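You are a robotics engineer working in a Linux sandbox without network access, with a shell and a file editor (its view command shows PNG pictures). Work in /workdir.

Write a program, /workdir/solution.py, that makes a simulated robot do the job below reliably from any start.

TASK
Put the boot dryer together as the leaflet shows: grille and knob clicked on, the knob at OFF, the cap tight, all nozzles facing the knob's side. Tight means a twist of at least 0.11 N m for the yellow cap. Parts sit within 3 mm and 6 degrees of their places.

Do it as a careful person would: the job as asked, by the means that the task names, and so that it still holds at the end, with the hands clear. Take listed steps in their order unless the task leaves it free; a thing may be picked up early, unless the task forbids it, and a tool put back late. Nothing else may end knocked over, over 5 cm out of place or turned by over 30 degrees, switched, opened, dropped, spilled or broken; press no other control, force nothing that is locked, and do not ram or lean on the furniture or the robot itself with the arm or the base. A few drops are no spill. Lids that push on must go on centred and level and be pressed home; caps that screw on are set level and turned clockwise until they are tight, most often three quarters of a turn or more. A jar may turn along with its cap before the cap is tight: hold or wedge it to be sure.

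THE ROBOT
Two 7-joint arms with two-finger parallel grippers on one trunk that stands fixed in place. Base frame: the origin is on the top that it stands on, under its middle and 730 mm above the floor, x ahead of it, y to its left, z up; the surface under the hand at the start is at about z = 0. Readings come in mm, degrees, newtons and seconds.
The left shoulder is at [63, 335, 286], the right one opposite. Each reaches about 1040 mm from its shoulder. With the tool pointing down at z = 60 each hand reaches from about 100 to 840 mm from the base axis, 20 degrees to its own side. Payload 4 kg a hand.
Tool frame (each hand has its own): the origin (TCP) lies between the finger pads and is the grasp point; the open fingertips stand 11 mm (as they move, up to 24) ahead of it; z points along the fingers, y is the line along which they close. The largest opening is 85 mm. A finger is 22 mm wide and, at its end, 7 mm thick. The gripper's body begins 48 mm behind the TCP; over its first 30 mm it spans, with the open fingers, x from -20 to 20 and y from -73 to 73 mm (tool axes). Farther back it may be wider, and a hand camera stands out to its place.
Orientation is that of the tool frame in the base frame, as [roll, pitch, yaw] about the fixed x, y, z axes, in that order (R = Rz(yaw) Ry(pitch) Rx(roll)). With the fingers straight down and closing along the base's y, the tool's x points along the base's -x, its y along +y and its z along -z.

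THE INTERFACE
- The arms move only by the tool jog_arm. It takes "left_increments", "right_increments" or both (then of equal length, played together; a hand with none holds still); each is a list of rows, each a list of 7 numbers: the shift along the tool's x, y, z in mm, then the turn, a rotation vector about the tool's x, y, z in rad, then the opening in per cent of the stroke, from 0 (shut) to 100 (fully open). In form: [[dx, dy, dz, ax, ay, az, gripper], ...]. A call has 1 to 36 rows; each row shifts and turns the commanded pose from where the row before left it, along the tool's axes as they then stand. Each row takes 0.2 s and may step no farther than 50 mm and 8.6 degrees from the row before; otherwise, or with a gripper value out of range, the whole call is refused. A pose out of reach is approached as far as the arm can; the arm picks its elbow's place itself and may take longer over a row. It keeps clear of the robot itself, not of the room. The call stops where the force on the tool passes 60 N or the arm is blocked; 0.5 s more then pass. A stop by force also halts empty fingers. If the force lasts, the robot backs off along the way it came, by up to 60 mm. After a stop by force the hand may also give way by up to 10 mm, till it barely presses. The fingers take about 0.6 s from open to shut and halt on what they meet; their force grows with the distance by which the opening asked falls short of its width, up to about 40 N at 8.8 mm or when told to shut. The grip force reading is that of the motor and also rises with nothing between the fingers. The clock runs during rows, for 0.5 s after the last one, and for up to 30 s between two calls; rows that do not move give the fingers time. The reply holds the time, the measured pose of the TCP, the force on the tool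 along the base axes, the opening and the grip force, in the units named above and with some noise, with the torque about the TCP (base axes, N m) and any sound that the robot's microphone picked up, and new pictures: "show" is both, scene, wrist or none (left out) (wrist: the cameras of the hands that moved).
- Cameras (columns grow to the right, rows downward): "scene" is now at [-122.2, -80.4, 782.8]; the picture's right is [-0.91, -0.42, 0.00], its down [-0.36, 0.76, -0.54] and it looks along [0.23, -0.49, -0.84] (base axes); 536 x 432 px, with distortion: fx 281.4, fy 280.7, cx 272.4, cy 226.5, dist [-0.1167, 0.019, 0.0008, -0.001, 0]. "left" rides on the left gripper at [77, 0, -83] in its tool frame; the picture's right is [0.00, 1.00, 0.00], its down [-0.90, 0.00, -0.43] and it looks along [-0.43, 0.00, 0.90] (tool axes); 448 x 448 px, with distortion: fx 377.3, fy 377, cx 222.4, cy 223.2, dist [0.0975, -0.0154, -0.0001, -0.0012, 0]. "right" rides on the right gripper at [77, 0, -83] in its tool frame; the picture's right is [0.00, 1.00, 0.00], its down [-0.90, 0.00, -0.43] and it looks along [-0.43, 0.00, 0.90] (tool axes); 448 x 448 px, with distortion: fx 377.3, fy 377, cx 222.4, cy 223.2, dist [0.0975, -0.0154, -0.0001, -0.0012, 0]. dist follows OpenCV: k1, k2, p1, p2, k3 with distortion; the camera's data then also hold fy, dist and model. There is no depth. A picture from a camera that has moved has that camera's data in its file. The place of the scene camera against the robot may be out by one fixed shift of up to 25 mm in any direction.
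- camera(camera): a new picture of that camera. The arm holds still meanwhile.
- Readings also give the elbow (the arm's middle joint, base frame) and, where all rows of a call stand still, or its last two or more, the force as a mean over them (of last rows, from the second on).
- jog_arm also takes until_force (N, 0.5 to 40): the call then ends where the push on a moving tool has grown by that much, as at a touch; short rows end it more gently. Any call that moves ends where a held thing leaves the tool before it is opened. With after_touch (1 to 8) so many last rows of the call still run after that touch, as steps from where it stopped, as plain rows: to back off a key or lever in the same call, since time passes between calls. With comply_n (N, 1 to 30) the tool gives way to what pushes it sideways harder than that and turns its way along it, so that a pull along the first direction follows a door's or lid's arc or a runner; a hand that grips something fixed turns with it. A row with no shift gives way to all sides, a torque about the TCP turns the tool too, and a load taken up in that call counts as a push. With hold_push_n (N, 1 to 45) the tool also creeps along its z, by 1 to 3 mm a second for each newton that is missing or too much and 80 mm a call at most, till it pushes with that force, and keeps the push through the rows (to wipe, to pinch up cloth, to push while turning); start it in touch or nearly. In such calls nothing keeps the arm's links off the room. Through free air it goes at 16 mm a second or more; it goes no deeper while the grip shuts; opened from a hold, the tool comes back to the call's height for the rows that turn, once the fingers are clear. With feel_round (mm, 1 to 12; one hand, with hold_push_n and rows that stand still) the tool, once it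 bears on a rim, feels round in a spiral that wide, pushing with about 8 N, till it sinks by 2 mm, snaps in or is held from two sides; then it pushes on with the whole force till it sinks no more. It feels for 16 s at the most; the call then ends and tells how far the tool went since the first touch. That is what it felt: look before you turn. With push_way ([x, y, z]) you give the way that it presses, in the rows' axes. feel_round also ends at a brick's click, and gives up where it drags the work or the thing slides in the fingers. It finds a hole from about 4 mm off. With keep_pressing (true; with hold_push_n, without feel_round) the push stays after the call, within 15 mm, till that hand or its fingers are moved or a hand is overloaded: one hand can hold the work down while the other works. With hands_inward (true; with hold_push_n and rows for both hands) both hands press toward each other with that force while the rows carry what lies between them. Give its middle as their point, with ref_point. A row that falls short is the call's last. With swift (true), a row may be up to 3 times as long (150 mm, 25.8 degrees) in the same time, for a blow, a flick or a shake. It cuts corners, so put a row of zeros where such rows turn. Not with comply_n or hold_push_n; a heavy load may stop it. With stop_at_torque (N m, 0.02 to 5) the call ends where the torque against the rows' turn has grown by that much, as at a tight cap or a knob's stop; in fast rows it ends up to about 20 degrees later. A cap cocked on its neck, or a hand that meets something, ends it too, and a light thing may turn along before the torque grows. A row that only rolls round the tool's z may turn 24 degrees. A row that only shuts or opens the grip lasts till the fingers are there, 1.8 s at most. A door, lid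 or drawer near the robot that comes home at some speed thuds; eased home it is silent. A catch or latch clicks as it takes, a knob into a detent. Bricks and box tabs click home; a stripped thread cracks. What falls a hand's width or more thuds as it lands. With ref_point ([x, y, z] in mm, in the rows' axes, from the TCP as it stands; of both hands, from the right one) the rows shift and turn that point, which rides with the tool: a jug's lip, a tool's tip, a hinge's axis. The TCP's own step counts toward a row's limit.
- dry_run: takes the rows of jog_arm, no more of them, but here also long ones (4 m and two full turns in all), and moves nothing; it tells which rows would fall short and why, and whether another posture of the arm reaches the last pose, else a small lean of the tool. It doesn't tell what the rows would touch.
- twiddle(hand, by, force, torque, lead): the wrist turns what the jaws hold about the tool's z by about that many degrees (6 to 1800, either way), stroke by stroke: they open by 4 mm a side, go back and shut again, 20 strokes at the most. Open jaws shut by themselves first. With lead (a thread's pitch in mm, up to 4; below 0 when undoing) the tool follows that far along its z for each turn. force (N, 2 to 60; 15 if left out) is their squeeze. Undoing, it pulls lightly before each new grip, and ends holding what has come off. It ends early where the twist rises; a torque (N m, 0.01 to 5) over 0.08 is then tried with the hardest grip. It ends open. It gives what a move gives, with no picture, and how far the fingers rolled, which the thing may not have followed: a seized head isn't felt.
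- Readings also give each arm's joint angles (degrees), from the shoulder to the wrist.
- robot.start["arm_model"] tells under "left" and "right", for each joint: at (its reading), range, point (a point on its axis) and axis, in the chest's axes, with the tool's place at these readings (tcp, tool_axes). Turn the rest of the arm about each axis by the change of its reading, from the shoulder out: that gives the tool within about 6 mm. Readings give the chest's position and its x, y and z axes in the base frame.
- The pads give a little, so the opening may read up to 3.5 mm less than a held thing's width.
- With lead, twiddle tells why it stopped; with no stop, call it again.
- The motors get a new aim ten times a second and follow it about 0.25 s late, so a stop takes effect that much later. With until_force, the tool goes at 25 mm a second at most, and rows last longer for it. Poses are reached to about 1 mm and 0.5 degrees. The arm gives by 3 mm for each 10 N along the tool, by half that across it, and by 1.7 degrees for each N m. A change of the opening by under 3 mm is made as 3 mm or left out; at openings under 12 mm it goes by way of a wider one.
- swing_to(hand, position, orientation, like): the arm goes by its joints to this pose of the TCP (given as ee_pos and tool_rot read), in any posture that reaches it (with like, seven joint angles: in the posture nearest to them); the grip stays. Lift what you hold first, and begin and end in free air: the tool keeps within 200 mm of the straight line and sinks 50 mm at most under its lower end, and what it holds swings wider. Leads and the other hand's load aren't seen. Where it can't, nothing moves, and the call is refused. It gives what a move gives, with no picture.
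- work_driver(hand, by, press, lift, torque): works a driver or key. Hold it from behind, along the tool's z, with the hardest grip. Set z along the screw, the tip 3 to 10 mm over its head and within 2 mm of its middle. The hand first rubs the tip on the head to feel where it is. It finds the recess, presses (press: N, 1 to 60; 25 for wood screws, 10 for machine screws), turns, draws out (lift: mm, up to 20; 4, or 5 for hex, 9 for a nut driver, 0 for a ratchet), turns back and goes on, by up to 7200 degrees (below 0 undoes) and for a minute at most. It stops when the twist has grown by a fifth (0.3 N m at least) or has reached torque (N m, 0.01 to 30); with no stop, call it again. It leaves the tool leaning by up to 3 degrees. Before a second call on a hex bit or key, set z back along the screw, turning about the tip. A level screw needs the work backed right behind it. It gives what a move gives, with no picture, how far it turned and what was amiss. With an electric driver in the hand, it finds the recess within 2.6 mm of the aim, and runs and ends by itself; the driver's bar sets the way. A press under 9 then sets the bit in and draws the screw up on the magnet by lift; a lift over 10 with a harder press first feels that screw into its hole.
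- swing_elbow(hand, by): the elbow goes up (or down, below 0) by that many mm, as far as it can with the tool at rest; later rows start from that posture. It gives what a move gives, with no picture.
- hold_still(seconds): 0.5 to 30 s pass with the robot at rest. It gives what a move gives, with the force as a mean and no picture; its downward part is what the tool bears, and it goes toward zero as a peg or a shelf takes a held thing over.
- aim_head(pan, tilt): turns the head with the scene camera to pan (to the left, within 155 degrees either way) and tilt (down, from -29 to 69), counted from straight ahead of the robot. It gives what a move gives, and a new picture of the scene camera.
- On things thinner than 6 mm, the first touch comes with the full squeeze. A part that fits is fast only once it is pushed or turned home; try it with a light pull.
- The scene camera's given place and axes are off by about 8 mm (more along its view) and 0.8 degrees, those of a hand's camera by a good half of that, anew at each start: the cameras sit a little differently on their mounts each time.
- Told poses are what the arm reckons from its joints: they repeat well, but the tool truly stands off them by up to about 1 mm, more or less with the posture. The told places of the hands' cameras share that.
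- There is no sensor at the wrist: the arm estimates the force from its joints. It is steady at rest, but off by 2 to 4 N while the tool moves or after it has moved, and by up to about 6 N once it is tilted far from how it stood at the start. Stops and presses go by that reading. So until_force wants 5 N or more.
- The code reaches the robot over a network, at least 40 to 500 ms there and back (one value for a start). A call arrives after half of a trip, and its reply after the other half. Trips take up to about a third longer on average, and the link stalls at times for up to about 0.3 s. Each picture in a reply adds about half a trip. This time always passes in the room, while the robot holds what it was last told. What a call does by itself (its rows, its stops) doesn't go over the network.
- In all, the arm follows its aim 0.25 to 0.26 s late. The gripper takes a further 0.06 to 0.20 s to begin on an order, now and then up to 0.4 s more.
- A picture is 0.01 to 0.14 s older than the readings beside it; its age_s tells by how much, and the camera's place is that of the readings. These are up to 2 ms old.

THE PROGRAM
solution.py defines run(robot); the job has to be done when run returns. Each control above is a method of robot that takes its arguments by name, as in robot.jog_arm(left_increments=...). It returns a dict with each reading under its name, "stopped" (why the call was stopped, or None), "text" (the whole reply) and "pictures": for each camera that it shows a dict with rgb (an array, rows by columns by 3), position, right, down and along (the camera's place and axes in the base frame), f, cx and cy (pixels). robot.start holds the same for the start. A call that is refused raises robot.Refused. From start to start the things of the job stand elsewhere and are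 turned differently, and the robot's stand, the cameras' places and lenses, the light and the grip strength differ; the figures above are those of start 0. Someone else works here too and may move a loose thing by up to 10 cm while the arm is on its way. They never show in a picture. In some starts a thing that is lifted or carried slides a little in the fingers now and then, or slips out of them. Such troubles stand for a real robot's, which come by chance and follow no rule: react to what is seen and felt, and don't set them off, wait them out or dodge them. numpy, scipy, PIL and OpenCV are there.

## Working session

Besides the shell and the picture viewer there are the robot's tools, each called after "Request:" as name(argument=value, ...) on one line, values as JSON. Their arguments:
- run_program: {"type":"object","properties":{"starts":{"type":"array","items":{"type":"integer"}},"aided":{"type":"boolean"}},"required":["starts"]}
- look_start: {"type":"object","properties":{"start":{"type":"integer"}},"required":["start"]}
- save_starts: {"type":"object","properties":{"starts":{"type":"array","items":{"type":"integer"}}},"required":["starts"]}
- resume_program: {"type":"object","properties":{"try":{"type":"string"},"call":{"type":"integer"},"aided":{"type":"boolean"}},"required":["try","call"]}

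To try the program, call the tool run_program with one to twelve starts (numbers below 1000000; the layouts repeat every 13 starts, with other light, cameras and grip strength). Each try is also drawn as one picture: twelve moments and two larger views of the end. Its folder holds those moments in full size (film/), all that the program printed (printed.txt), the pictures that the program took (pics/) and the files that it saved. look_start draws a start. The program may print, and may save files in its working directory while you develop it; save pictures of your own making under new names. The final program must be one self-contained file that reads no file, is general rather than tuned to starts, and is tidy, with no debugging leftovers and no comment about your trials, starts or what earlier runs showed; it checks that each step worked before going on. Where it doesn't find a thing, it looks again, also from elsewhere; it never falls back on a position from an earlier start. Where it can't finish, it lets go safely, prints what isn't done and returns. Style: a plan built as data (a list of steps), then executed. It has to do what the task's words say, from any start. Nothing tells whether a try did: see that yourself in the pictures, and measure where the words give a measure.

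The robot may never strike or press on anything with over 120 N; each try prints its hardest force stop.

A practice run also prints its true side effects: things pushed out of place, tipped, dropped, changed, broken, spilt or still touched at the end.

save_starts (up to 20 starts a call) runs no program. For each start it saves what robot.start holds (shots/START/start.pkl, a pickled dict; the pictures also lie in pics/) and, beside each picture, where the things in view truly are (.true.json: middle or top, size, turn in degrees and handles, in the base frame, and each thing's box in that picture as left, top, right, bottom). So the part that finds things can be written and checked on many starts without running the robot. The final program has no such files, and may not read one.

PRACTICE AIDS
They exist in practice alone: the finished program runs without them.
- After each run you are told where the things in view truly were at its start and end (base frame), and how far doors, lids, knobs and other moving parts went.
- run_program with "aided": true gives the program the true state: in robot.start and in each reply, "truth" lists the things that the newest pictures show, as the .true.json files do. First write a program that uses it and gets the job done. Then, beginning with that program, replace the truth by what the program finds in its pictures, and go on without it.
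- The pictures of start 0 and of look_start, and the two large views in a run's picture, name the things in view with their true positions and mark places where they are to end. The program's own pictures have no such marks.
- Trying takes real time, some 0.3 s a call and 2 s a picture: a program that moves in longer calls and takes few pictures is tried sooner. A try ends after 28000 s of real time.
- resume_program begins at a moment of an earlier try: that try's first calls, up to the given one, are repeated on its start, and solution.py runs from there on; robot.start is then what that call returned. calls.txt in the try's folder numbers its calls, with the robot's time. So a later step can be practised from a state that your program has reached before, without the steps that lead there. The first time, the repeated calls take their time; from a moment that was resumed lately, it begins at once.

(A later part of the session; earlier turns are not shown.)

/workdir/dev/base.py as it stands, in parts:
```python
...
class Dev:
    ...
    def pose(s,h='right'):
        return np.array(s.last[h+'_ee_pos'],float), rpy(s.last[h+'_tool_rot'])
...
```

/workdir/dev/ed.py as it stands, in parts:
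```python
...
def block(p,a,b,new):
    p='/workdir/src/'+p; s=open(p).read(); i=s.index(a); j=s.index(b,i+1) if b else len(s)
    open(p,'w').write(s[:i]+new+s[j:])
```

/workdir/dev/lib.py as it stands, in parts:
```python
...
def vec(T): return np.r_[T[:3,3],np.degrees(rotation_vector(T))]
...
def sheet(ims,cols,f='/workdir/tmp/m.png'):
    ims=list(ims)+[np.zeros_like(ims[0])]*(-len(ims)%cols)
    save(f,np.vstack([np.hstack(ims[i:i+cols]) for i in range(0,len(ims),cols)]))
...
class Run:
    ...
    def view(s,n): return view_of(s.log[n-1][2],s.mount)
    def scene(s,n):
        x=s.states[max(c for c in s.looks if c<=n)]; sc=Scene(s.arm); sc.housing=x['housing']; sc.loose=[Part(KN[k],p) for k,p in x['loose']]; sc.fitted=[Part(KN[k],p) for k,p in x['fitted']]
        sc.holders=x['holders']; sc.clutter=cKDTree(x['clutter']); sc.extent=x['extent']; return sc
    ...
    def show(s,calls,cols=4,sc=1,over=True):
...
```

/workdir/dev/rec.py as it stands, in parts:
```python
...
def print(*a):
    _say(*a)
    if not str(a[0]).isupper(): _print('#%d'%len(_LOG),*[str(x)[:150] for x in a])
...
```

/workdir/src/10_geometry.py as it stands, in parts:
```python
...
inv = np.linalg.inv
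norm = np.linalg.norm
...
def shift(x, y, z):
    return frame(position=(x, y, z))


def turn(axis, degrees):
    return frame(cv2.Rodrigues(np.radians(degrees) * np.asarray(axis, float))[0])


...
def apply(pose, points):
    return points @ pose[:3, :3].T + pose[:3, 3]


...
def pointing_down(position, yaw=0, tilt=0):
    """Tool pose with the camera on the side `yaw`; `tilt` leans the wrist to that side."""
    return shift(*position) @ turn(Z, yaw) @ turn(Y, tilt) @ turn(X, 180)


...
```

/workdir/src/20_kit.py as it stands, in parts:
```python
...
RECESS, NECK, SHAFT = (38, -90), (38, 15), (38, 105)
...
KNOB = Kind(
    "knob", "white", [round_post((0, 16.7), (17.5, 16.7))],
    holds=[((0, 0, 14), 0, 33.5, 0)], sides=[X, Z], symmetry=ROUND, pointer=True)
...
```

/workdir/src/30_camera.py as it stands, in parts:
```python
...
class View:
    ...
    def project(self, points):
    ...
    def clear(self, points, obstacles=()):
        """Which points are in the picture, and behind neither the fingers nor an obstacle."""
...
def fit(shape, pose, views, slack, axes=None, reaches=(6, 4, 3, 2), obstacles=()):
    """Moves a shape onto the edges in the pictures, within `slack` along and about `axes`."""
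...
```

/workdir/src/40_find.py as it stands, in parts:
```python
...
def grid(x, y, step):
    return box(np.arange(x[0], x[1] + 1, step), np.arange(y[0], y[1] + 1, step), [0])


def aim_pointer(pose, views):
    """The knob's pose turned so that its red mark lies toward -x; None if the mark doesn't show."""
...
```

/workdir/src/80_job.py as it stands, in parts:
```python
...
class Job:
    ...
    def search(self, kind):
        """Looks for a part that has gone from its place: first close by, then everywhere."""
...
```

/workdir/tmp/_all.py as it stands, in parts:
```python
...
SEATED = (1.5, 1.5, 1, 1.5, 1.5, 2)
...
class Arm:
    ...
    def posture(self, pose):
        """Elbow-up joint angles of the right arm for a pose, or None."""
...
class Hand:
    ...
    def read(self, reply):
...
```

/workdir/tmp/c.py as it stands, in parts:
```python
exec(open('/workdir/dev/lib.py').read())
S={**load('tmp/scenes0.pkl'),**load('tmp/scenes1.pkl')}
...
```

```bash
cd /workdir; sed -n 271,540p src/80*; cat dev/lib.py dev/rec.py dev/ed.py dev/build.sh
```

```text
        return place

    def track_support(self, view, place):
        """Corrects a seat for how the duct beneath it stands."""
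        if place[2, 3] < DECK + SPIGOT:
            return place
        duct = raised(place, -DUCT_RISE)
        obstacles = [(self.load.kind.rough, view.tool @ inv(self.load.pose))] + [
            (shape, pose) for shape, pose in self.scene.things() if gap(pose, duct)[0] > 10]
        pose = fit(DUCT.shape, duct, [view], (1.5, 1.5, 0, 0, 0, 1), obstacles=obstacles)
        return raised(pose, DUCT_RISE) if belief(DUCT, pose, [view], obstacles) > SURE else place

    def press(self, force, feel=0):
        """Pushes straight down, feeling round for the way in if asked to."""
        options = {"feel_round": feel} if feel else {}
        self.move([self.hand.pose] * 3, hold_push_n=force, push_way=(-Z @ self.hand.pose[:3, :3]).tolist(), **options)

    def put(self, seat, force=0):
        """Lowers the held part into a seat and lets go; returns where it was left, or None if out of reach."""
        for _ in range(4):
            place = self.line_up(seat)
            if place is None:
                return None
            tool = place @ self.load.pose
            self.go(raised(tool, -4), 2, until_force=TOUCH)
            if force or self.hand.pose[2, 3] - tool[2, 3] > seat.drop + 1:
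                self.press(force or 10, 3)
            if self.hand.pose[2, 3] - tool[2, 3] <= seat.drop + 1:
                break
            self.track_load(self.look())
            if (self.hand.pose @ inv(self.load.pose))[2, 3] - place[2, 3] <= seat.drop + 1:
                break
            self.go(raised(self.hand.pose, seat.depth + 10), 8)
        else:
            raise Setback(f"the {self.load.kind.name} would not go in")
        self.last_seen = place[:3, 3]
        self.withdraw(self.load.opening)
        return place

    def set_aside(self, seat=None):
        """Sets the held part down, to be gripped anew."""
        kind = self.load.kind
        obstacles = self.scene.things() + self.scene.fixtures
        for seats in ([seat] if seat else [], self.planner.stands(kind), self.planner.beds(kind)):
            costs = [self.planner.best_turning(self.load, option, obstacles)[0] for option in seats]
            place = self.put(seats[np.argmin(costs)]) if min(costs, default=np.inf) < np.inf else None
            if place is not None:
                self.scene.loose.append(Part(kind, place))
                return
        self.lay_down()

    def lay_down(self):
        """Lowers the held part onto a free spot, however it hangs in the fingers, and lets go."""
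        kind = self.load.kind
        for spot in self.planner.free_spots(kind):
            tool = pointing_down((*spot[:2], 130))
            self.travel(tool)
            self.go(raised(tool, -125), 3, until_force=TOUCH)
            self.last_seen = spot
            return self.withdraw(self.load.opening + 10)
        raise Stuck(f"there is no place to set the {kind.name} down")

    def fetch(self, kind, goal):
        """Takes a part of the kind, with a grip that suits the goal or else a place on the way."""
        if self.scene.missing(kind):
            self.search(kind)
        parts = sorted((part for part in self.scene.loose if part.kind is kind),
                       key=lambda part: (part.standing, gap(part.pose, goal.pose)[0]))
        for part in parts:
            choice = None if kind.pointer and not part.standing else self.planner.transfer(part, [goal])
            choice = choice or self.planner.detour(part, goal)
            if choice:
                self.pick(part, choice[0])
                return choice[1]
        raise Stuck(f"the {kind.name} lies where it can't be gripped")

    def seated(self, part, views):
        """Whether the pictures show a fitted part in its place."""
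        kind, place = part.kind, self.scene.housing @ part.pose
        sunk = max(0, DECK + 4 - part.pose[2, 3] - kind.height)
        obstacles = [(HOUSING.rough, raised(self.scene.housing, -sunk))] + self.scene.things(part)[1:]
        pose = fit(kind.shape, place, views, SEATED, obstacles=obstacles)
        distance, swing = gap(pose, place)
        score = belief(kind, pose, views, obstacles)
        print("SEATED", kind.name, round(score, 2), np.round(apply(inv(place), pose[:3, 3]), 1), round(swing, 1))
        return score > SURE and distance < 3.5 and swing < 6

    def seat_for(self, step):
        return Seat(self.scene.housing @ shift(*step.place), step.depth, step.drop, True)

    # ---- the steps

    def insert(self, step):
        """Puts a part in its place and sees that it is there."""
        goal = self.seat_for(step)
        seat = goal if self.load else self.fetch(step.kind, goal)
        self.hand.sounds = ""
        if seat is not goal or self.put(goal, step.force) is None:
            self.set_aside(None if seat is goal else seat)
            return False
        part = Part(step.kind, shift(*step.place))
        self.scene.fitted.append(part)
        if self.seated(part, [self.look()]) or self.seated(part, self.look_around(goal.pose[:3, 3] + 20 * Z)):
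            return True
        self.scene.fitted.remove(part)
        raise Setback(f"the {step.kind.name} is not in its place")

    def grip_in_place(self, part, grasps, goal):
        """Shuts the fingers on a fitted part, with a grasp that can take it to the goal; returns the grasp."""
        obstacles = self.scene.things(part) + self.scene.fixtures
        place = self.scene.housing @ part.pose
        costs = [grasp.cost + (angle(grasp.pose[:3, 2], -Z) / 20) ** 2 + sum(
            self.planner.effort(grasp, Seat(pose, drop=0), obstacles) for pose in (place, goal)) for grasp in grasps]
        if min(costs) == np.inf:
            raise Stuck(f"the {part.kind.name} is out of reach")
        grasp = grasps[np.argmin(costs)]
        self.hand.opening = grasp.opening
        self.travel(backed(place @ grasp.pose, HOVER), [place @ grasp.pose])
        self.track_housing(self.look(), place)
        tool = self.scene.housing @ part.pose @ grasp.pose
        self.go(backed(tool, 30))
        if self.go(tool, 4, until_force=TOUCH + 2) and gap(self.hand.pose, tool)[0] > 3:
            self.withdraw(grasp.opening)
            raise Setback(f"the fingers did not get round the {part.kind.name}")
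        self.settle(tool)
        self.hand.grip(0)
        return grasp

    def tighten(self, step):
        """Screws the cap down till the twist reaches the torque, and sees that it went down."""
        cap = self.scene.fitted[-1]
        grasps = [Grasp(CAP, pointing_down((0, 0, 18), yaw) @ shift(0, 0, 10 - fingertip(38.5)), 38.5)
                  for yaw in range(-120, 121, 20)]
        grasp = self.grip_in_place(cap, grasps, self.scene.housing @ cap.pose)
        tight = False
        for _ in range(3):
            stopped = self.hand.call("twiddle", hand="right", by=1080, torque=CAP_TORQUE, lead=CAP_PITCH)
            tight = "torque" in (stopped or "")
            if tight:
                break
        self.withdraw(grasp.opening + 6)
        if not tight:
            raise Stuck("the cap turns without getting tight")
        cap.pose = shift(*step.place)
        return self.seated(cap, [self.look()]) or self.seated(cap, self.look_around(self.seat_for(step).pose[:3, 3]))

    def click(self, step):
        """Unless the part was heard to click, presses it home with the fingertips and feels its height."""
        if "snap" in self.hand.sounds:
            return True
        place = self.seat_for(step).pose
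        top = apply(place, step.kind.height * Z)
        tools = [backed(pointing_down(top, yaw, tilt), fingertip(0))
                 for tilt in (0, 10, 20) for yaw in range(-90, 91, 30)]
        tool = min(tools, key=lambda tool: self.planner.strain(tool) + angle(tool[:3, 2], -Z) / 5)
        self.hand.opening = 0
        self.travel(raised(tool, 30), [tool])
        self.go(raised(tool, -3), 2, until_force=TOUCH)
        self.press(CLICK + 5)
        self.go(raised(self.hand.pose, 6), 3)
        self.go(raised(tool, -3), 1, until_force=TOUCH)
        proud = self.hand.pose[2, 3] - tool[2, 3] - 11 * np.sin(np.radians(angle(tool[:3, 2], -Z)))
        self.go(raised(self.hand.pose, 60))
        return "snap" in self.hand.sounds or proud < 2.5

    def switch_off(self, step):
        """Reads the knob's mark and turns the knob till the mark is at OFF."""
        knob, goal = self.scene.fitted[-1], self.seat_for(step).pose
        views = [self.look()]
        self.track_housing(views[0], goal)
        goal = self.seat_for(step).pose
        pose = aim_pointer(fit(KNOB.shape, goal, views, SEATED), views)
        if pose is None:
            views = self.look_around(goal[:3, 3], 2)
            pose = aim_pointer(fit(KNOB.shape, goal, views, SEATED), views)
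        if pose is None:
            raise Stuck("the knob's mark does not show")
        error = np.degrees(np.arctan2(pose[:3, 0] @ goal[:3, 1], pose[:3, 0] @ goal[:3, 0]))
        print("KNOB", round(error, 1))
        if abs(error) < 2.5:
            return True
        change = -np.clip(error, -40, 40)
        grasps = [grasp for grasp in KNOB.grasps if angle(grasp.pose[:3, 2], -Z) < 25 and grasp.cost == 0]
        grasp = self.grip_in_place(knob, grasps, goal @ turn(Z, change))
        axis, start = self.seat_for(step).pose, self.hand.pose
        self.move([axis @ turn(Z, change * min(1, share)) @ inv(axis) @ start for share in np.arange(1, 11) / 8])
        self.withdraw(grasp.opening)
        return False

    def carry_out(self, step):
        """Repeats a step's action till its own check passes."""
        for _ in range(ATTEMPTS):
            try:
                if step.action(self, *([step] if step.kind else [])) is not False:
                    return
            except Setback as setback:
                print(f"Trying again to {step.title}: {setback}.")
        raise Stuck("it did not work after several attempts")

    def finish(self):
        """Sets down what the hand still holds and lifts the hand clear."""
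        try:
            if self.load:
                self.set_aside()
            self.unwind(self.hand.pose)
        except (Setback, Stuck, self.robot.Refused) as trouble:
            print("While clearing the hand:", trouble)


@dataclass(frozen=True)
class Step:
    """place: where the part's foot ends on the housing. depth: how far it goes in from the first touch.
    drop: how far above its place it may be let go. force: the push that seats it, if it needs one."""
    title: str
    action: object
    kind: Kind = None
    place: tuple = ()
    depth: float = 0
    drop: float = 2
    force: float = 0


def plugged(kind, socket, level):
    """The step that plugs a part onto one of the four columns, over `level` ducts."""
    place = (*SOCKETS[socket], DECK - SPIGOT + 1 + level * DUCT_RISE)
    return Step(f"plug a {kind.name} onto column {socket + 1}", Job.insert, kind, place, SPIGOT, 5)


PLAN = [
    Step("move the hands out of the way", Job.make_room),
    Step("find the housing", Job.find_housing),
    Step("find the parts", Job.find_parts),
    Step("lay the filter in the recess", Job.insert, FILTER, (*RECESS, 43), depth=22, drop=17.5),
    Step("set the grille over the filter", Job.insert, GRILLE, (*RECESS, 59), depth=6, drop=3, force=CLICK),
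    Step("click the grille on", Job.click, GRILLE, (*RECESS, 59)),
    Step("put the capsule in the neck", Job.insert, CAPSULE, (*NECK, 43), depth=33, drop=15),
    Step("set the cap on the neck", Job.insert, CAP, (*NECK, 71.5), depth=5, force=10),
    Step("screw the cap tight", Job.tighten, CAP, (*NECK, 66)),
    Step("set the knob on the shaft", Job.insert, KNOB, (*SHAFT, 66), depth=10, drop=3, force=CLICK),
    Step("click the knob on", Job.click, KNOB, (*SHAFT, 66)),
    Step("turn the knob to OFF", Job.switch_off, KNOB, (*SHAFT, 66)),
    *(plugged(DUCT, socket, 0) for socket in (3, 2, 1, 0)),
    *(plugged(SHOE, socket, 1) for socket in (1, 2)),
    *(plugged(DUCT, socket, 1) for socket in (3, 0)),
    *(plugged(BOOT, socket, 2) for socket in (0, 3)),
]


def run(robot):
    job = Job(robot)
    for index, step in enumerate(PLAN):
        try:
            job.carry_out(step)
        except (Stuck, robot.Refused) as trouble:
            print(f"Could not {step.title}: {trouble}.")
            print("Not done:", "; ".join(left.title for left in PLAN[index:]))
            break
    else:
        print("The boot dryer is put together.")
    job.finish()
import glob,pickle,sys,os
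_src=''.join(open(f).read() for f in sorted(glob.glob('/workdir/src/*.py')))
open('/workdir/tmp/_all.py','w').write(_src)
exec(compile(_src,'/workdir/tmp/_all.py','exec'))
np.set_printoptions(precision=2,suppress=True,linewidth=200)
def load(f): return pickle.load(open(f,'rb'))
def tool_of(r,h='right'): return frame(Rotation.from_euler('xyz',r[h+'_tool_rot'],degrees=True).as_matrix(),r[h+'_ee_pos'])
def view_of(r,mount=np.eye(4)): return View(r['pictures']['right'],tool_of(r),r['right_gripper_width'],mount)
def vec(T): return np.r_[T[:3,3],np.degrees(rotation_vector(T))]
def save(f,im): cv2.imwrite(f,np.ascontiguousarray(im[...,::-1]))
def draw(v,items,sc=1,obst=()):
    im=cv2.resize(v.rgb,None,fx=sc,fy=sc,interpolation=cv2.INTER_CUBIC)
    for shape,pose in items:
        pts,_,miss,st=v.match(shape,pose,2,obst)
        for p,m,s in zip(v.project(pts) if len(pts) else [],miss,st):
            q=(p+.5)*sc-.5; cv2.circle(im,(int(round(q[0])),int(round(q[1]))),1,(0,255,0) if abs(m)<1 and s>.5 else (255,0,0),-1)
    return im
def sheet(ims,cols,f='/workdir/tmp/m.png'):
    ims=list(ims)+[np.zeros_like(ims[0])]*(-len(ims)%cols)
    save(f,np.vstack([np.hstack(ims[i:i+cols]) for i in range(0,len(ims),cols)]))
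NAMES={'fan housing':HOUSING,'white filter':FILTER,'blue grille':GRILLE,'green scent capsule':CAPSULE,'yellow cap':CAP,'timer knob':KNOB,'air duct':DUCT,'blue shoe nozzle':SHOE,'orange boot nozzle':BOOT}
def tthings(r):
    t=r.get('truth') or []; return t['things'] if isinstance(t,dict) else t
def tpose(t):
    k=NAMES[t['name']]; c=t['centre']
    return shift(c[0],c[1],t['foot_top_z'][0])@turn(Z,t['yaw']-90)@shift(-22.3*(k is BOOT),0,0)
def surveys():
    for f in sorted(glob.glob('/workdir/runs/01[23]_start*/rec.pkl'),key=lambda f:int(f.split('start')[1].split('/')[0])):
        st,log=load(f); P=[r for n,k,r in log if isinstance(r,dict) and r.get('pictures')]
        seen={(t['name'],*t['centre']):(NAMES[t['name']],tpose(t)) for r in P for t in tthings(r) if t['name'] in NAMES}
        yield int(f.split('start')[1].split('/')[0]),st,[view_of(r) for r in P],list(seen.values())
KN={k.name:k for k in NAMES.values()}
class Run:
    def __init__(s,d):
        d=glob.glob('/workdir/runs/'+d)[-1]; s.dir=d
        s.start,s.log=load(d+'/rec.pkl'); s.states={x['call']:x for x in load(d+'/states.pkl')}; s.arm=Arm(s.start,'right'); s.looks=sorted(s.states)
        s.mount=s.states[s.looks[-1]]['mount']
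    def view(s,n): return view_of(s.log[n-1][2],s.mount)
    def scene(s,n):
        x=s.states[max(c for c in s.looks if c<=n)]; sc=Scene(s.arm); sc.housing=x['housing']; sc.loose=[Part(KN[k],p) for k,p in x['loose']]; sc.fitted=[Part(KN[k],p) for k,p in x['fitted']]
        sc.holders=x['holders']; sc.clutter=cKDTree(x['clutter']); sc.extent=x['extent']; return sc
    def load(s,n):
        x=s.states[n]['load']; return x and Grasp(KN[x[0]],x[1],x[2])
    def show(s,calls,cols=4,sc=1,over=True):
        ims=[]
        for n in calls:
            v=s.view(n); S=s.scene(n); L=s.load(n); items=[]
            if over and S.housing is not None:
                items=[(HOUSING.shape,S.housing)]+[(p.kind.shape,p.pose) for p in S.loose]+[(p.kind.shape,S.housing@p.pose) for p in S.fitted]
                if L: items.append((L.kind.shape,v.tool@inv(L.pose)))
            im=draw(v,items,sc).copy(); cv2.putText(im,'#%d'%n,(5,20),0,.7,(255,0,255),2); ims.append(im)
        sheet(ims,min(cols,len(ims)))
    def hand(s,n):
        class H: pass
        r=s.log[n-1][2]; h=H(); h.pose=tool_of(r); h.angles=np.array(r['right_joint angles'],float); h.width=r['right_gripper_width']; return h


# ---- development wrapper (not part of the final program)
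_plain_run = run
_LOG = []
_NOTES = []
class _Rec:
    def __init__(s, robot):
        s._r=robot; s.start=robot.start; s.Refused=robot.Refused; s.log=_LOG
    def __getattr__(s, name):
        f=getattr(s._r,name)
        def g(**kw):
            try: r=f(**kw)
            except s.Refused as e:
                s.log.append((name,kw,str(e))); _say('REFUSED',name,e); raise
            s.log.append((name,kw,r))
            if r.get('stopped') or r.get('heard'):
                _say(name,'z %.1f'%r['right_ee_pos'][2],str(r.get('stopped'))[:110].replace('stopped in ','').replace(' (right hand)','').split(';')[0],r.get('heard') or '')
            return r
        return g
def _say(*a):
    t=next((r.get('time',0) for n,k,r in reversed(_LOG) if isinstance(r,dict)),0)
    _NOTES.append('#%d t=%.0f '%(len(_LOG),t)+' '.join(map(str,a)))
_print=print
def print(*a):
    _say(*a)
    if not str(a[0]).isupper(): _print('#%d'%len(_LOG),*[str(x)[:150] for x in a])
def _v(T): return None if T is None else np.round(np.r_[T[:3,3],np.degrees(rotation_vector(T))],1).tolist()
_STATES=[]
def _wrap(cls,name,show=None):
    f=getattr(cls,name)
    def g(self,*a,**k):
        if show is None:
            _say('>',name,*[getattr(x,'title',None) or getattr(getattr(x,'kind',x),'name','') for x in a]); return f(self,*a,**k)
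        return show(self,f,a,k)
    setattr(cls,name,g)
for _n in('carry_out','pick','put','set_aside','search','unwind','look_around','survey','grip_in_place'): _wrap(Job,_n)
def _tl(self,f,a,k):
    old=self.load.pose; kind=self.load.kind; b0=support(kind.shape,a[0].tool@inv(old),[a[0]])[0]; r=f(self,*a,**k)
    T=a[0].tool@inv(self.load.pose); _say('   load',kind.name,'%.2f->%.2f'%(b0,support(kind.shape,T,[a[0]])[0]),_v(old@inv(self.load.pose))); return r
def _th(self,f,a,k):
    r=f(self,*a,**k); _say('   housing',_v(inv(a[1])@r@a[1])); return r
def _ts(self,f,a,k):
    r=f(self,*a,**k)
    if r is not a[1]: _say('   support',_v(inv(a[1])@r))
    return r
def _lo(self,f,a,k):
    old=a[0].pose; r=f(self,*a,**k); p=a[0]
    _say('   locate',r,'%.2f'%self.judge(p.kind,p.pose,a[1],ON_SURFACE,p)[0],_v(p.pose),'d',np.round(gap(old,p.pose),1)); return r
def _lk(self,f,a,k):
    r=f(self,*a,**k); sc=self.scene
    _STATES.append(dict(call=len(_LOG),mount=self.hand.mount,housing=sc.housing,loose=[(p.kind.name,p.pose) for p in sc.loose],fitted=[(p.kind.name,p.pose) for p in sc.fitted],
        holders=list(sc.holders),clutter=sc.clutter.data,extent=sc.extent,load=self.load and (self.load.kind.name,self.load.pose,self.load.width))); return r
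def _ad(self,f,a,k):
    r=f(self,*a,**k); p=a[0]; _say('   found',p.kind.name,_v(p.pose),'%.2f'%self.judge(p.kind,p.pose,a[1],ON_SURFACE,p)[0]); return r
_wrap(Job,'track_load',_tl); _wrap(Job,'track_housing',_th); _wrap(Job,'track_support',_ts); _wrap(Scene,'locate',_lo); _wrap(Job,'look',_lk); _wrap(Scene,'add',_ad)
def run(robot):
    import pickle,time
    rec=_Rec(robot); t=time.process_time()
    try: _plain_run(rec)
    finally:
        pickle.dump((robot.start,rec.log),open('rec.pkl','wb')); pickle.dump(_STATES,open('states.pkl','wb'))
        open('notes.txt','w').write('\n'.join(_NOTES)+'\n')
        _print('calls',len(rec.log),'cpu %.0f'%(time.process_time()-t))
def sub(p,*pairs):
    p='/workdir/src/'+p; s=open(p).read()
    for a,b in pairs:
        assert s.count(a)==1,(p,s.count(a),a)
        s=s.replace(a,b)
    open(p,'w').write(s)
def block(p,a,b,new):
    p='/workdir/src/'+p; s=open(p).read(); i=s.index(a); j=s.index(b,i+1) if b else len(s)
    open(p,'w').write(s[:i]+new+s[j:])
#!/bin/bash
# dev/build.sh [final]
cd /workdir
if [ "$1" = final ]; then cat src/*.py > solution.py; else cat src/*.py dev/rec.py > solution.py; fi
python3 -m py_compile solution.py && wc -l solution.py
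```

```bash
cd /workdir; grep -H KNOB runs/018*/notes.txt runs/019*/notes.txt; ls runs/019_start9; for s in 9 10 12; do echo == $s; sed -n '/set the knob/,/plug a duct onto column 4/p' runs/019_start$s/notes.txt; done
```

```text
runs/018_start1/notes.txt:#165 t=391 KNOB 1.4
runs/018_start2/notes.txt:#177 t=423 KNOB -0.4
runs/018_start3/notes.txt:#175 t=437 KNOB -0.4
runs/019_start0/notes.txt:#169 t=419 KNOB -2.2
runs/019_start10/notes.txt:#168 t=412 KNOB 0.2
runs/019_start12/notes.txt:#178 t=372 KNOB -0.0
runs/019_start4/notes.txt:#168 t=377 KNOB -1.6
runs/019_start5/notes.txt:#169 t=416 KNOB -0.8
runs/019_start6/notes.txt:#161 t=362 KNOB -1.8
runs/019_start7/notes.txt:#191 t=442 KNOB -0.9
runs/019_start8/notes.txt:#181 t=418 KNOB 0.1
runs/019_start9/notes.txt:#174 t=442 KNOB 0.1
calls.txt
film
film.png
notes.txt
pics
printed.txt
rec.pkl
solution.py
states.pkl
== 9
#146 t=386 > carry_out set the knob on the shaft
#146 t=386 > pick knob knob
#148 t=394    locate True 0.90 [387.9, -148.7, 0.3, 0.0, -0.0, 65.2] d [1.2 6. ]
#154 t=403    locate True 0.82 [387.8, -148.8, 0.1, -0.0, -0.0, 64.0] d [0.2 1.2]
#156 t=407 > put  
#161 t=417    load knob 0.35->0.80 [-0.4, 1.7, -0.4, 2.2, 0.5, -0.0]
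#161 t=417    housing [-0.1, -0.0, -0.0, 0.0, -0.0, 0.0]
#165 t=422    load knob 0.78->0.84 [0.2, 0.4, -0.3, 0.3, -0.1, -0.0]
#165 t=422    housing [0.1, 0.3, 0.1, -0.0, -0.0, -0.1]
#169 t=429 jog_arm z 98.1 row 10: the force on the tool changed by as much as was asked 
#170 t=437 jog_arm z 96.2 row 3: it sank and bears again, or is held from two sides snap
#173 t=441 SEATED knob 0.9 [ 0.5 -1.5  0.3] 1.1
#173 t=441 > carry_out click the knob on
#173 t=441 > carry_out turn the knob to OFF
#174 t=442    housing [0.1, -0.4, -0.1, 0.0, -0.0, 0.1]
#174 t=442 KNOB 0.1
#174 t=442 > carry_out plug a duct onto column 4
== 10
#140 t=355 > carry_out set the knob on the shaft
#140 t=355 > pick knob knob
#142 t=362    locate True 0.71 [344.5, -125.6, 0.5, 0.0, 0.0, 48.2] d [1.3 5.1]
#148 t=371    locate True 0.64 [344.2, -125.8, 0.6, 0.0, 0.0, 47.6] d [0.3 0.6]
#150 t=376 > put  
#155 t=386    load knob 0.32->0.72 [-0.4, 0.8, 0.1, 1.6, -0.2, 0.1]
#155 t=386    housing [0.4, 0.1, -0.1, -0.0, -0.0, 0.0]
#159 t=391    load knob 0.59->0.72 [-0.0, -0.1, -0.2, 0.2, -0.0, -0.0]
#159 t=391    housing [-0.1, 0.6, 0.2, 0.0, 0.0, 0.2]
#163 t=397 jog_arm z 98.8 row 10: the force on the tool changed by as much as was asked 
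#164 t=406 jog_arm z 97.0 row 3: it sank and bears again, or is held from two sides snap
#167 t=411 SEATED knob 0.91 [ 0.5 -1.8  0.8] 1.2
#167 t=411 > carry_out click the knob on
#167 t=411 > carry_out turn the knob to OFF
#168 t=412    housing [0.8, -0.3, -0.1, -0.0, -0.0, -0.4]
#168 t=412 KNOB 0.2
#168 t=412 > carry_out plug a duct onto column 4
== 12
#142 t=313 > carry_out set the knob on the shaft
#142 t=313 > pick knob knob
#144 t=321    locate True 0.83 [375.2, -140.1, -0.3, -0.0, 0.0, 60.5] d [0.5 6.4]
#150 t=329    locate True 0.77 [375.5, -140.8, 0.3, -0.0, 0.0, 58.6] d [0.9 1.9]
#152 t=332 > put  
#157 t=341    load knob 0.31->0.69 [0.1, 1.2, 0.3, 1.0, 0.0, -0.0]
#157 t=341    housing [-0.1, -0.1, 0.0, -0.0, -0.0, 0.1]
#161 t=346    load knob 0.32->0.77 [-0.3, -2.2, 0.8, -2.8, 0.2, 0.0]
#161 t=346    housing [-0.0, 0.1, -0.0, -0.0, -0.0, -0.0]
#165 t=350    load knob 0.20->0.87 [0.1, 2.7, -0.7, 3.2, -0.2, 0.0]
#165 t=350    housing [-0.1, 0.2, 0.2, -0.0, -0.0, -0.0]
#169 t=353    load knob 0.56->0.79 [0.1, 0.1, -0.4, 0.7, -0.1, -0.0]
#169 t=353    housing [0.0, -0.2, 0.1, -0.0, -0.0, 0.0]
#173 t=359 jog_arm z 98.3 row 10: the force on the tool changed by as much as was asked 
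#174 t=366 jog_arm z 96.2 row 3: it sank and bears again, or is held from two sides snap
#177 t=371 SEATED knob 0.89 [ 0.3 -1.   0.1] 1.0
#177 t=371 > carry_out click the knob on
#177 t=371 > carry_out turn the knob to OFF
#178 t=372    housing [0.1, -0.1, -0.2, -0.0, -0.0, -0.1]
#178 t=372 KNOB -0.0
#178 t=372 > carry_out plug a duct onto column 4
```

```bash
cd /workdir; sed -n '/set the cap/,$p' runs/019_start11/notes.txt; grep -H twiddle runs/01[89]*/notes.txt
```

```text
#100 t=211 > carry_out set the cap on the neck
#100 t=211 > pick cap cap
#100 t=211 > unwind 
#104 t=223    locate True 0.93 [405.6, -172.8, 0.1, 0.0, -0.0, 0.0] d [0.3 0. ]
#110 t=232    locate True 0.73 [405.7, -172.5, 0.4, 0.0, 0.0, 0.0] d [0.4 0. ]
#112 t=236 > put  
#117 t=245    load cap 0.42->0.91 [0.8, -1.1, 0.2, -1.2, -1.2, 0.0]
#117 t=245    housing [0.0, 0.1, -0.1, -0.0, -0.0, 0.0]
#120 t=249    load cap 0.83->0.91 [0.1, -0.3, 0.3, -0.1, -0.0, 0.0]
#120 t=249    housing [-0.6, 0.0, -0.2, -0.0, 0.0, -0.2]
#124 t=255 jog_arm z 105.5 row 5: the force on the tool changed by as much as was asked 
#125 t=264 jog_arm z 100.7 row 3: it sank and bears again, or is held from two sides 
#128 t=269 SEATED cap 0.92 [ 1.5 -1.4  0.7] 0.4
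#128 t=269 > carry_out screw the cap tight
#128 t=269 > grip_in_place cap  
#128 t=269 Could not screw the cap tight: the cap is out of reach.
#128 t=269 Not done: screw the cap tight; set the knob on the shaft; click the knob on; turn the knob to OFF; plug a duct onto column 4; plug a duct onto column 3; plug a duct onto column 2; plug a duct onto column 1; plug a shoe nozzle onto column 2; plug a shoe nozzle onto column 3; plug a duct onto column 4; plug a duct onto column 1; plug a boot nozzle onto column 1; plug a boot nozzle onto column 4
#128 t=269 > unwind 
runs/018_start1/notes.txt:#135 t=333 twiddle z 96.8 the twist at the wrist rose to the torque asked for 
runs/018_start2/notes.txt:#146 t=358 twiddle z 96.6 the twist at the wrist rose to the torque asked for 
runs/018_start3/notes.txt:#144 t=379 twiddle z 95.8 the twist at the wrist rose to the torque asked for 
runs/019_start0/notes.txt:#138 t=359 twiddle z 96.5 the twist at the wrist rose to the torque asked for 
runs/019_start10/notes.txt:#137 t=351 twiddle z 95.9 the twist at the wrist rose to the torque asked for 
runs/019_start12/notes.txt:#139 t=309 twiddle z 96.9 the twist at the wrist rose to the torque asked for 
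runs/019_start4/notes.txt:#137 t=322 twiddle z 96.7 the twist at the wrist rose to the torque asked for 
runs/019_start5/notes.txt:#138 t=357 twiddle z 97.6 the twist at the wrist rose to the torque asked for 
runs/019_start6/notes.txt:#130 t=308 twiddle z 96.3 the twist at the wrist rose to the torque asked for 
runs/019_start7/notes.txt:#143 t=343 twiddle z 95.8 the twist at the wrist rose to the torque asked for 
runs/019_start8/notes.txt:#150 t=360 twiddle z 94.6 the twist at the wrist rose to the torque asked for 
runs/019_start9/notes.txt:#143 t=381 twiddle z 96.5 the twist at the wrist rose to the torque asked for 
```

```bash
cd /workdir; cat > tmp/k.py <<'E'
exec(open('/workdir/dev/lib.py').read())
import re
ims=[]
for name in ['018_start1','018_start2','018_start3','019_start0','019_start4','019_start5','019_start6','019_start7','019_start8','019_start9','019_start10','019_start12']:
    R=Run(name); n=int(re.search(r'#(\d+) t=\d+ KNOB',open(R.dir+'/notes.txt').read()).group(1))
    v=R.view(n); S=R.scene(n); goal=S.housing@shift(*SHAFT,66)
    p=fit(KNOB.shape,goal,[v],SEATED)
    print(name,n,'eye in knob',apply(inv(goal),v.eye),'fit',vec(inv(goal)@p),'hyaw',vec(S.housing)[5], 'H',S.housing[:2,3])
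    # rectified top view
    g=np.stack(np.meshgrid(np.linspace(-28,28,336),np.linspace(-28,28,336)),-1); P=np.concatenate([-g[...,1:2],-g[...,0:1],np.full((336,336,1),17.5)],-1)
    im=cv2.remap(v.rgb,v.project(apply(goal,P)).astype(np.float32),None,cv2.INTER_CUBIC)
    cv2.line(im,(168,0),(168,335),(0,255,0),1); cv2.circle(im,(168,168),int(16.7*6),(0,255,0),1)
    cv2.putText(im,name[4:],(5,20),0,.6,(255,0,255),2)
    ims.append(im)
sheet(ims,4)
E
python3 tmp/k.py
```

```text
018_start1 165 eye in knob [129.7    3.99 160.34] fit [ 2.56 -0.1   0.14  0.06  1.38 -0.39] hyaw -2.8806678139031536 H [ 211.45 -504.12]
018_start2 177 eye in knob [ 90.75 -54.5  190.55] fit [ 1.79  0.27  0.45  1.06  0.71 -0.09] hyaw -4.400034370169569 H [ 211.49 -571.05]
018_start3 175 eye in knob [ 49.44 -95.2  184.63] fit [ 0.93 -1.24  0.31  0.57 -0.22 -0.02] hyaw -15.519457467540121 H [ 211.08 -598.33]
019_start0 169 eye in knob [ -37.79 -137.43  144.46] fit [-0.22 -0.8  -0.38  0.69 -0.56 -0.19] hyaw 19.44735714617656 H [ 218.57 -591.2 ]
019_start4 168 eye in knob [ 74.23 -84.87 188.38] fit [ 0.82 -0.23  0.91  0.65  0.26  0.32] hyaw 9.560860879238817 H [ 211.12 -581.43]
019_start5 169 eye in knob [ 78.13 -72.32 189.16] fit [ 0.68 -0.24  0.32  0.39  0.17 -0.48] hyaw 1.3742512260258384 H [ 193.15 -613.96]
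019_start6 161 eye in knob [ 75.15 -79.98 187.12] fit [ 0.7  -1.18 -0.07  0.65  0.1   0.04] hyaw 4.642503284232794 H [ 196.82 -612.83]
019_start7 191 eye in knob [  43.14 -157.22  146.04] fit [ 0.84 -1.43 -0.37 -0.36  0.63  0.15] hyaw -5.496983328934766 H [ 231.   -481.86]
019_start8 181 eye in knob [ 89.39 -53.92 183.71] fit [ 1.42 -0.44  0.91  0.62  0.29 -0.11] hyaw 1.9087886212473564 H [ 251.48 -486.13]
019_start9 174 eye in knob [  35.51 -135.74  168.65] fit [ 0.53 -1.49  0.24  1.01 -0.19 -0.08] hyaw 6.4489827935132285 H [ 180.34 -579.84]
019_start10 168 eye in knob [ -38.3  -136.45  166.29] fit [ 0.64 -1.49  0.54  0.95 -0.61  0.84] hyaw 14.282906453528588 H [ 207.85 -572.42]
019_start12 178 eye in knob [  -7.06 -141.53  167.42] fit [ 0.37 -0.97  0.17  0.72 -0.38  0.44] hyaw 7.588139237872745 H [ 193.17 -609.36]
```

View /workdir/tmp/m.png

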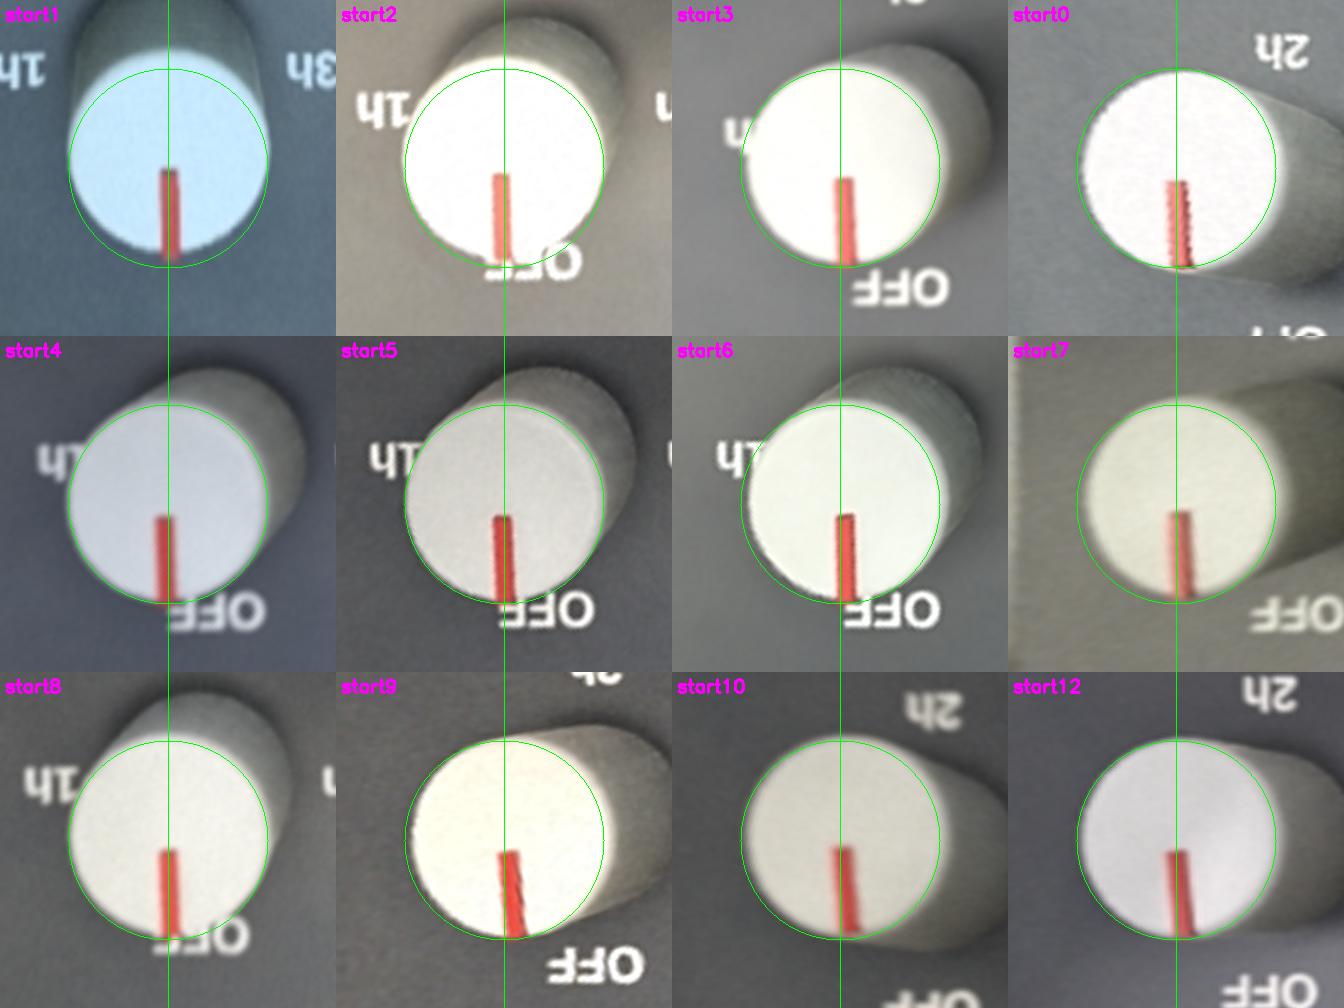

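```bash
cd /workdir; cat > tmp/e.py <<'E'
exec(open('/workdir/dev/ed.py').read())
block('40_find.py','def aim_pointer',None,'''def aim_pointer(pose, views):
    """The knob's pose turned so that its red mark runs toward -x; None if the mark doesn't show."""
    face = grid((-16, 16), (-16, 16), 0.4)
    face = face[norm(face, axis=1) < 16]
    points = apply(pose, face + KNOB.height * Z)
    heading = np.zeros(3)
    for view in views:
        if apply(inv(pose), view.eye)[2] < 40 or not view.clear(points).all():
            continue
        red, green, blue = cv2.remap(view.image, view.project(points)[None].astype(np.float32), None,
                                     cv2.INTER_LINEAR)[0].T
        redness = red / (green + blue)
        redness = np.clip(redness / np.median(redness) - 1.08, 0, 1)
        middle = redness @ face / (redness.sum() + 1e-9)
        if redness.mean() < 0.004 or norm(middle) < 4:
            continue
        way = middle / norm(middle)
        for _ in range(3):
            ahead, aside = (face - middle) @ way, (face - middle) @ np.cross(Z, way)
            weights = (redness + 1e-6) * np.clip(5.5 - np.abs(ahead), 0, 1) * (np.abs(aside) < 4)
            slope = np.polyfit(ahead, aside, 1, w=np.sqrt(weights))[0]
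            way = apply(turn(Z, np.degrees(np.arctan(slope))), way)
        heading += way / norm(view.eye - pose[:3, 3]) ** 3
    return pose @ turn(Z, np.degrees(np.arctan2(-heading[1], -heading[0]))) if heading.any() else None

''')
E
python3 tmp/e.py; cat > tmp/k.py <<'E'
exec(open('/workdir/dev/lib.py').read())
import re
for name in ['018_start1','018_start2','018_start3','019_start0','019_start4','019_start5','019_start6','019_start7','019_start8','019_start9','019_start10','019_start12']:
    R=Run(name); txt=open(R.dir+'/notes.txt').read(); n=int(re.search(r'#(\d+) t=\d+ KNOB',txt).group(1))
    v=R.view(n); S=R.scene(n); goal=S.housing@shift(*SHAFT,66)
    p=aim_pointer(fit(KNOB.shape,goal,[v],SEATED),[v])
    out=[]
    for m in R.looks:
        if m>n:
            v=R.view(m); S=R.scene(m); g=S.housing@shift(*SHAFT,66); q=aim_pointer(g,[v])
            if q is not None: out.append(round(vec(inv(g)@q)[5],1))
    # on table
    m0=int(re.findall(r'#(\d+) t=\d+ > pick knob',txt)[-1]); ls=[m for m in R.looks if m>m0][:2]; tb=[]
    for m in ls:
        k=[x for x in R.scene(m+1).loose if x.kind is KNOB][0]; q=aim_pointer(k.pose,[R.view(m)]); tb.append(None if q is None else round(vec(q)[5],1))
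    q=aim_pointer(k.pose,[R.view(m) for m in R.looks[:6]])
    print(name,'%.1f'%vec(inv(goal)@p)[5],'later',out[:12],'table',tb,'survey',q is not None and round(vec(q)[5],1))
R=Run('019_start11'); S=R.scene(128); print(R.arm.low,R.arm.high,R.arm.hand,R.arm.upper,R.arm.fore,R.arm.shoulder)
for z in (85,95,110,130,160,190,230):
    t=pointing_down((*apply(S.housing,np.array([*NECK,0.]))[:2],z),-30); print(z,R.arm.posture(t))
E
python3 tmp/k.py; grep -h "found knob" runs/018*/notes.txt runs/019_start{0,4,5,6,7,8,9,10,12}/notes.txt
```

```text
018_start1 1.3 later [np.float64(1.2), np.float64(1.8), np.float64(1.3)] table [np.float64(39.5), np.float64(39.5)] survey 39.1
018_start2 1.3 later [np.float64(0.8), np.float64(0.9)] table [np.float64(77.2), np.float64(77.1)] survey 77.1
018_start3 2.4 later [np.float64(2.0)] table [np.float64(26.0), np.float64(25.7)] survey 25.9
019_start0 1.9 later [np.float64(2.8), np.float64(3.5), np.float64(3.5), np.float64(3.5), np.float64(3.1), np.float64(2.3)] table [np.float64(79.1), np.float64(79.4)] survey 79.4
019_start4 2.0 later [np.float64(0.9), np.float64(1.7), np.float64(1.0), np.float64(0.7), np.float64(0.6), np.float64(0.9), np.float64(1.6)] table [np.float64(71.9), np.float64(71.6)] survey 71.8
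019_start5 2.3 later [np.float64(2.2), np.float64(2.2), np.float64(2.1), np.float64(1.7), np.float64(2.9), np.float64(2.5), np.float64(1.4)] table [np.float64(56.8), np.float64(56.8)] survey 57.0
019_start6 1.2 later [np.float64(0.8), np.float64(1.9), np.float64(0.5), np.float64(1.2), np.float64(1.7)] table [np.float64(35.0), np.float64(34.9)] survey 34.9
019_start7 4.1 later [np.float64(2.3), np.float64(2.5)] table [np.float64(72.6), np.float64(73.2)] survey 73.4
019_start8 2.3 later [] table [np.float64(52.0), np.float64(51.8)] survey 51.9
019_start9 5.2 later [np.float64(5.6), np.float64(6.4), np.float64(6.3), np.float64(6.3), np.float64(5.6), np.float64(6.2), np.float64(5.9), np.float64(6.0)] table [np.float64(70.4), np.float64(70.8)] survey 70.9
019_start10 5.0 later [np.float64(6.7), np.float64(5.8), np.float64(5.9), np.float64(5.6), np.float64(5.8), np.float64(5.6), np.float64(6.5)] table [np.float64(55.1), np.float64(54.1)] survey 54.4
019_start12 5.4 later [np.float64(6.3), np.float64(6.4), np.float64(6.3), np.float64(6.1), np.float64(6.3), np.float64(6.5), np.float64(5.1)] table [np.float64(66.2), np.float64(65.8)] survey 66.0
[-175. -126. -175.    2. -175. -117. -175.] [175. 126. 175. 145. 175. 117. 175.] 309.5000646203486 420.7496524062736 314.37738468280446 [  59.9 -329.8  285.8]
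85 [-36.58  16.56   0.   143.03  -0.01  20.4    6.58]
95 [-36.58  14.48   0.   142.22  -0.01  23.3    6.58]
110 [-36.58  11.51   0.   140.9   -0.01  27.58   6.58]
130 [-36.58   7.86   0.   138.97  -0.    33.17   6.58]
160 [-36.58   3.05   0.   135.73  -0.    41.21   6.58]
190 [-36.58  -0.96   0.   132.14  -0.    48.81   6.58]
230 [-36.58  -5.16   0.   126.89  -0.    58.26   6.58]
#26 t=68    found knob [352.1, -99.3, 0.0, 0.0, -0.0, 36.9] 0.87
#26 t=66    found knob [364.8, -199.8, -0.3, -0.0, -0.0, 78.2] 0.85
#26 t=71    found knob [340.1, -187.0, -0.6, 0.0, -0.0, 26.1] 0.83
#26 t=69    found knob [293.3, -213.0, -0.5, 0.0, 0.0, 78.2] 0.83
#24 t=62    found knob [293.1, -171.7, 0.3, 0.0, 0.0, 71.6] 0.77
#26 t=71    found knob [351.0, -173.1, -0.4, 0.0, -0.0, 54.9] 0.80
#26 t=69    found knob [396.6, -168.1, -0.2, -0.0, 0.0, 36.4] 0.85
#26 t=63    found knob [274.2, -30.5, 0.1, -0.0, 0.0, 73.1] 0.85
#163 t=381    found knob [274.0, -31.3, -1.2, -0.0, 0.0, 73.7] 0.89
#26 t=64    found knob [360.8, -55.8, -0.0, -0.0, 0.0, 51.7] 0.92
#24 t=69    found knob [386.8, -148.5, -0.1, 0.0, 0.0, 71.1] 0.87
#24 t=67    found knob [344.2, -124.6, -0.4, 0.0, -0.0, 53.3] 0.80
#26 t=68    found knob [375.6, -140.1, -0.5, -0.0, 0.0, 67.0] 0.77
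```

```bash
cd /workdir; cat > tmp/t.py <<'E'
exec(open('/workdir/dev/lib.py').read())
for name in ['018_start1','018_start3','019_start5','019_start8']:
    R=Run(name)
    for i,(n,k,r) in enumerate(R.log):
        if n=='twiddle':
            print(name,R.log[i-1][2]['right_ee_pos'],r['right_ee_pos'],r['time']-R.log[i-1][2]['time'],{a:b for a,b in r.items() if not a.startswith(('left','right','chest','text','pict'))})
print(r['text'] if 0 else [r for n,k,r in R.log if n=='twiddle'][0]['text'])
E
python3 tmp/t.py; awk 'length>120' src/*.py | wc -l
```

```text
018_start1 [252.0, -491.6, 102.6] [252.0, -491.5, 96.8] 60.0 {'stopped': 'the twist at the wrist rose to the torque asked for', 'time': 333.3, 'head pan, tilt': [-39.6, 65.9], 'fingers rolled': 700.0, 'strokes': 6}
018_start3 [251.5, -594.0, 101.1] [252.1, -594.9, 95.8] 58.69999999999999 {'stopped': 'the twist at the wrist rose to the torque asked for', 'time': 379.4, 'head pan, tilt': [-35.6, 49.5], 'fingers rolled': 706.0, 'strokes': 6}
019_start5 [231.5, -598.1, 103.1] [231.3, -597.6, 97.6] 58.39999999999998 {'stopped': 'the twist at the wrist rose to the torque asked for', 'time': 357.4, 'head pan, tilt': [-47.1, 49.2], 'fingers rolled': 706.0, 'strokes': 6}
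019_start8 [289.7, -470.0, 100.9] [290.0, -469.6, 94.6] 58.80000000000001 {'stopped': 'the twist at the wrist rose to the torque asked for', 'time': 359.8, 'head pan, tilt': [-36.4, 58.8], 'fingers rolled': 716.0, 'strokes': 6}
time: 359.8
left_ee_pos: [469.5, 300.9, 380.8]
left_tool_rot: [-179.8, 0.3, 179.9]
left_ft_force: [1.1, 0.2, 0.9]
left_mean force: [1.1, 0.12, 0.97]
left_wrist_torque: [-0.14, 0.06, -0.07]
left_gripper_width: 85.3
left_grip_force: 0.2
left_joint angles: [0.7, 13.1, -4.1, 78.0, 0.7, 88.7, 175.5]
left_elbow: [155.1, 333.9, 696.0]
right_ee_pos: [290.0, -469.6, 94.6]
right_tool_rot: [179.7, -0.4, -164.9]
right_ft_force: [-0.8, -0.9, 0.8]
right_mean force: [-0.74, -0.97, 0.79]
right_wrist_torque: [0.1, -0.29, -0.08]
right_gripper_width: 57.7
right_grip_force: 0.1
right_joint angles: [12.9, 26.1, 58.7, 136.7, -39.2, 36.1, -88.4]
right_elbow: [247.0, -296.1, 661.3]
chest position: [0.1, 0.1, 285.9]
chest axes: [[1.0, 0.0, 0.0], [0.0, 1.0, 0.0], [0.0, 0.0, 1.0]]
head pan, tilt: [-36.4, 58.8]
fingers rolled: 716.0
strokes: 6
stopped: the twist at the wrist rose to the torque asked for
2
```

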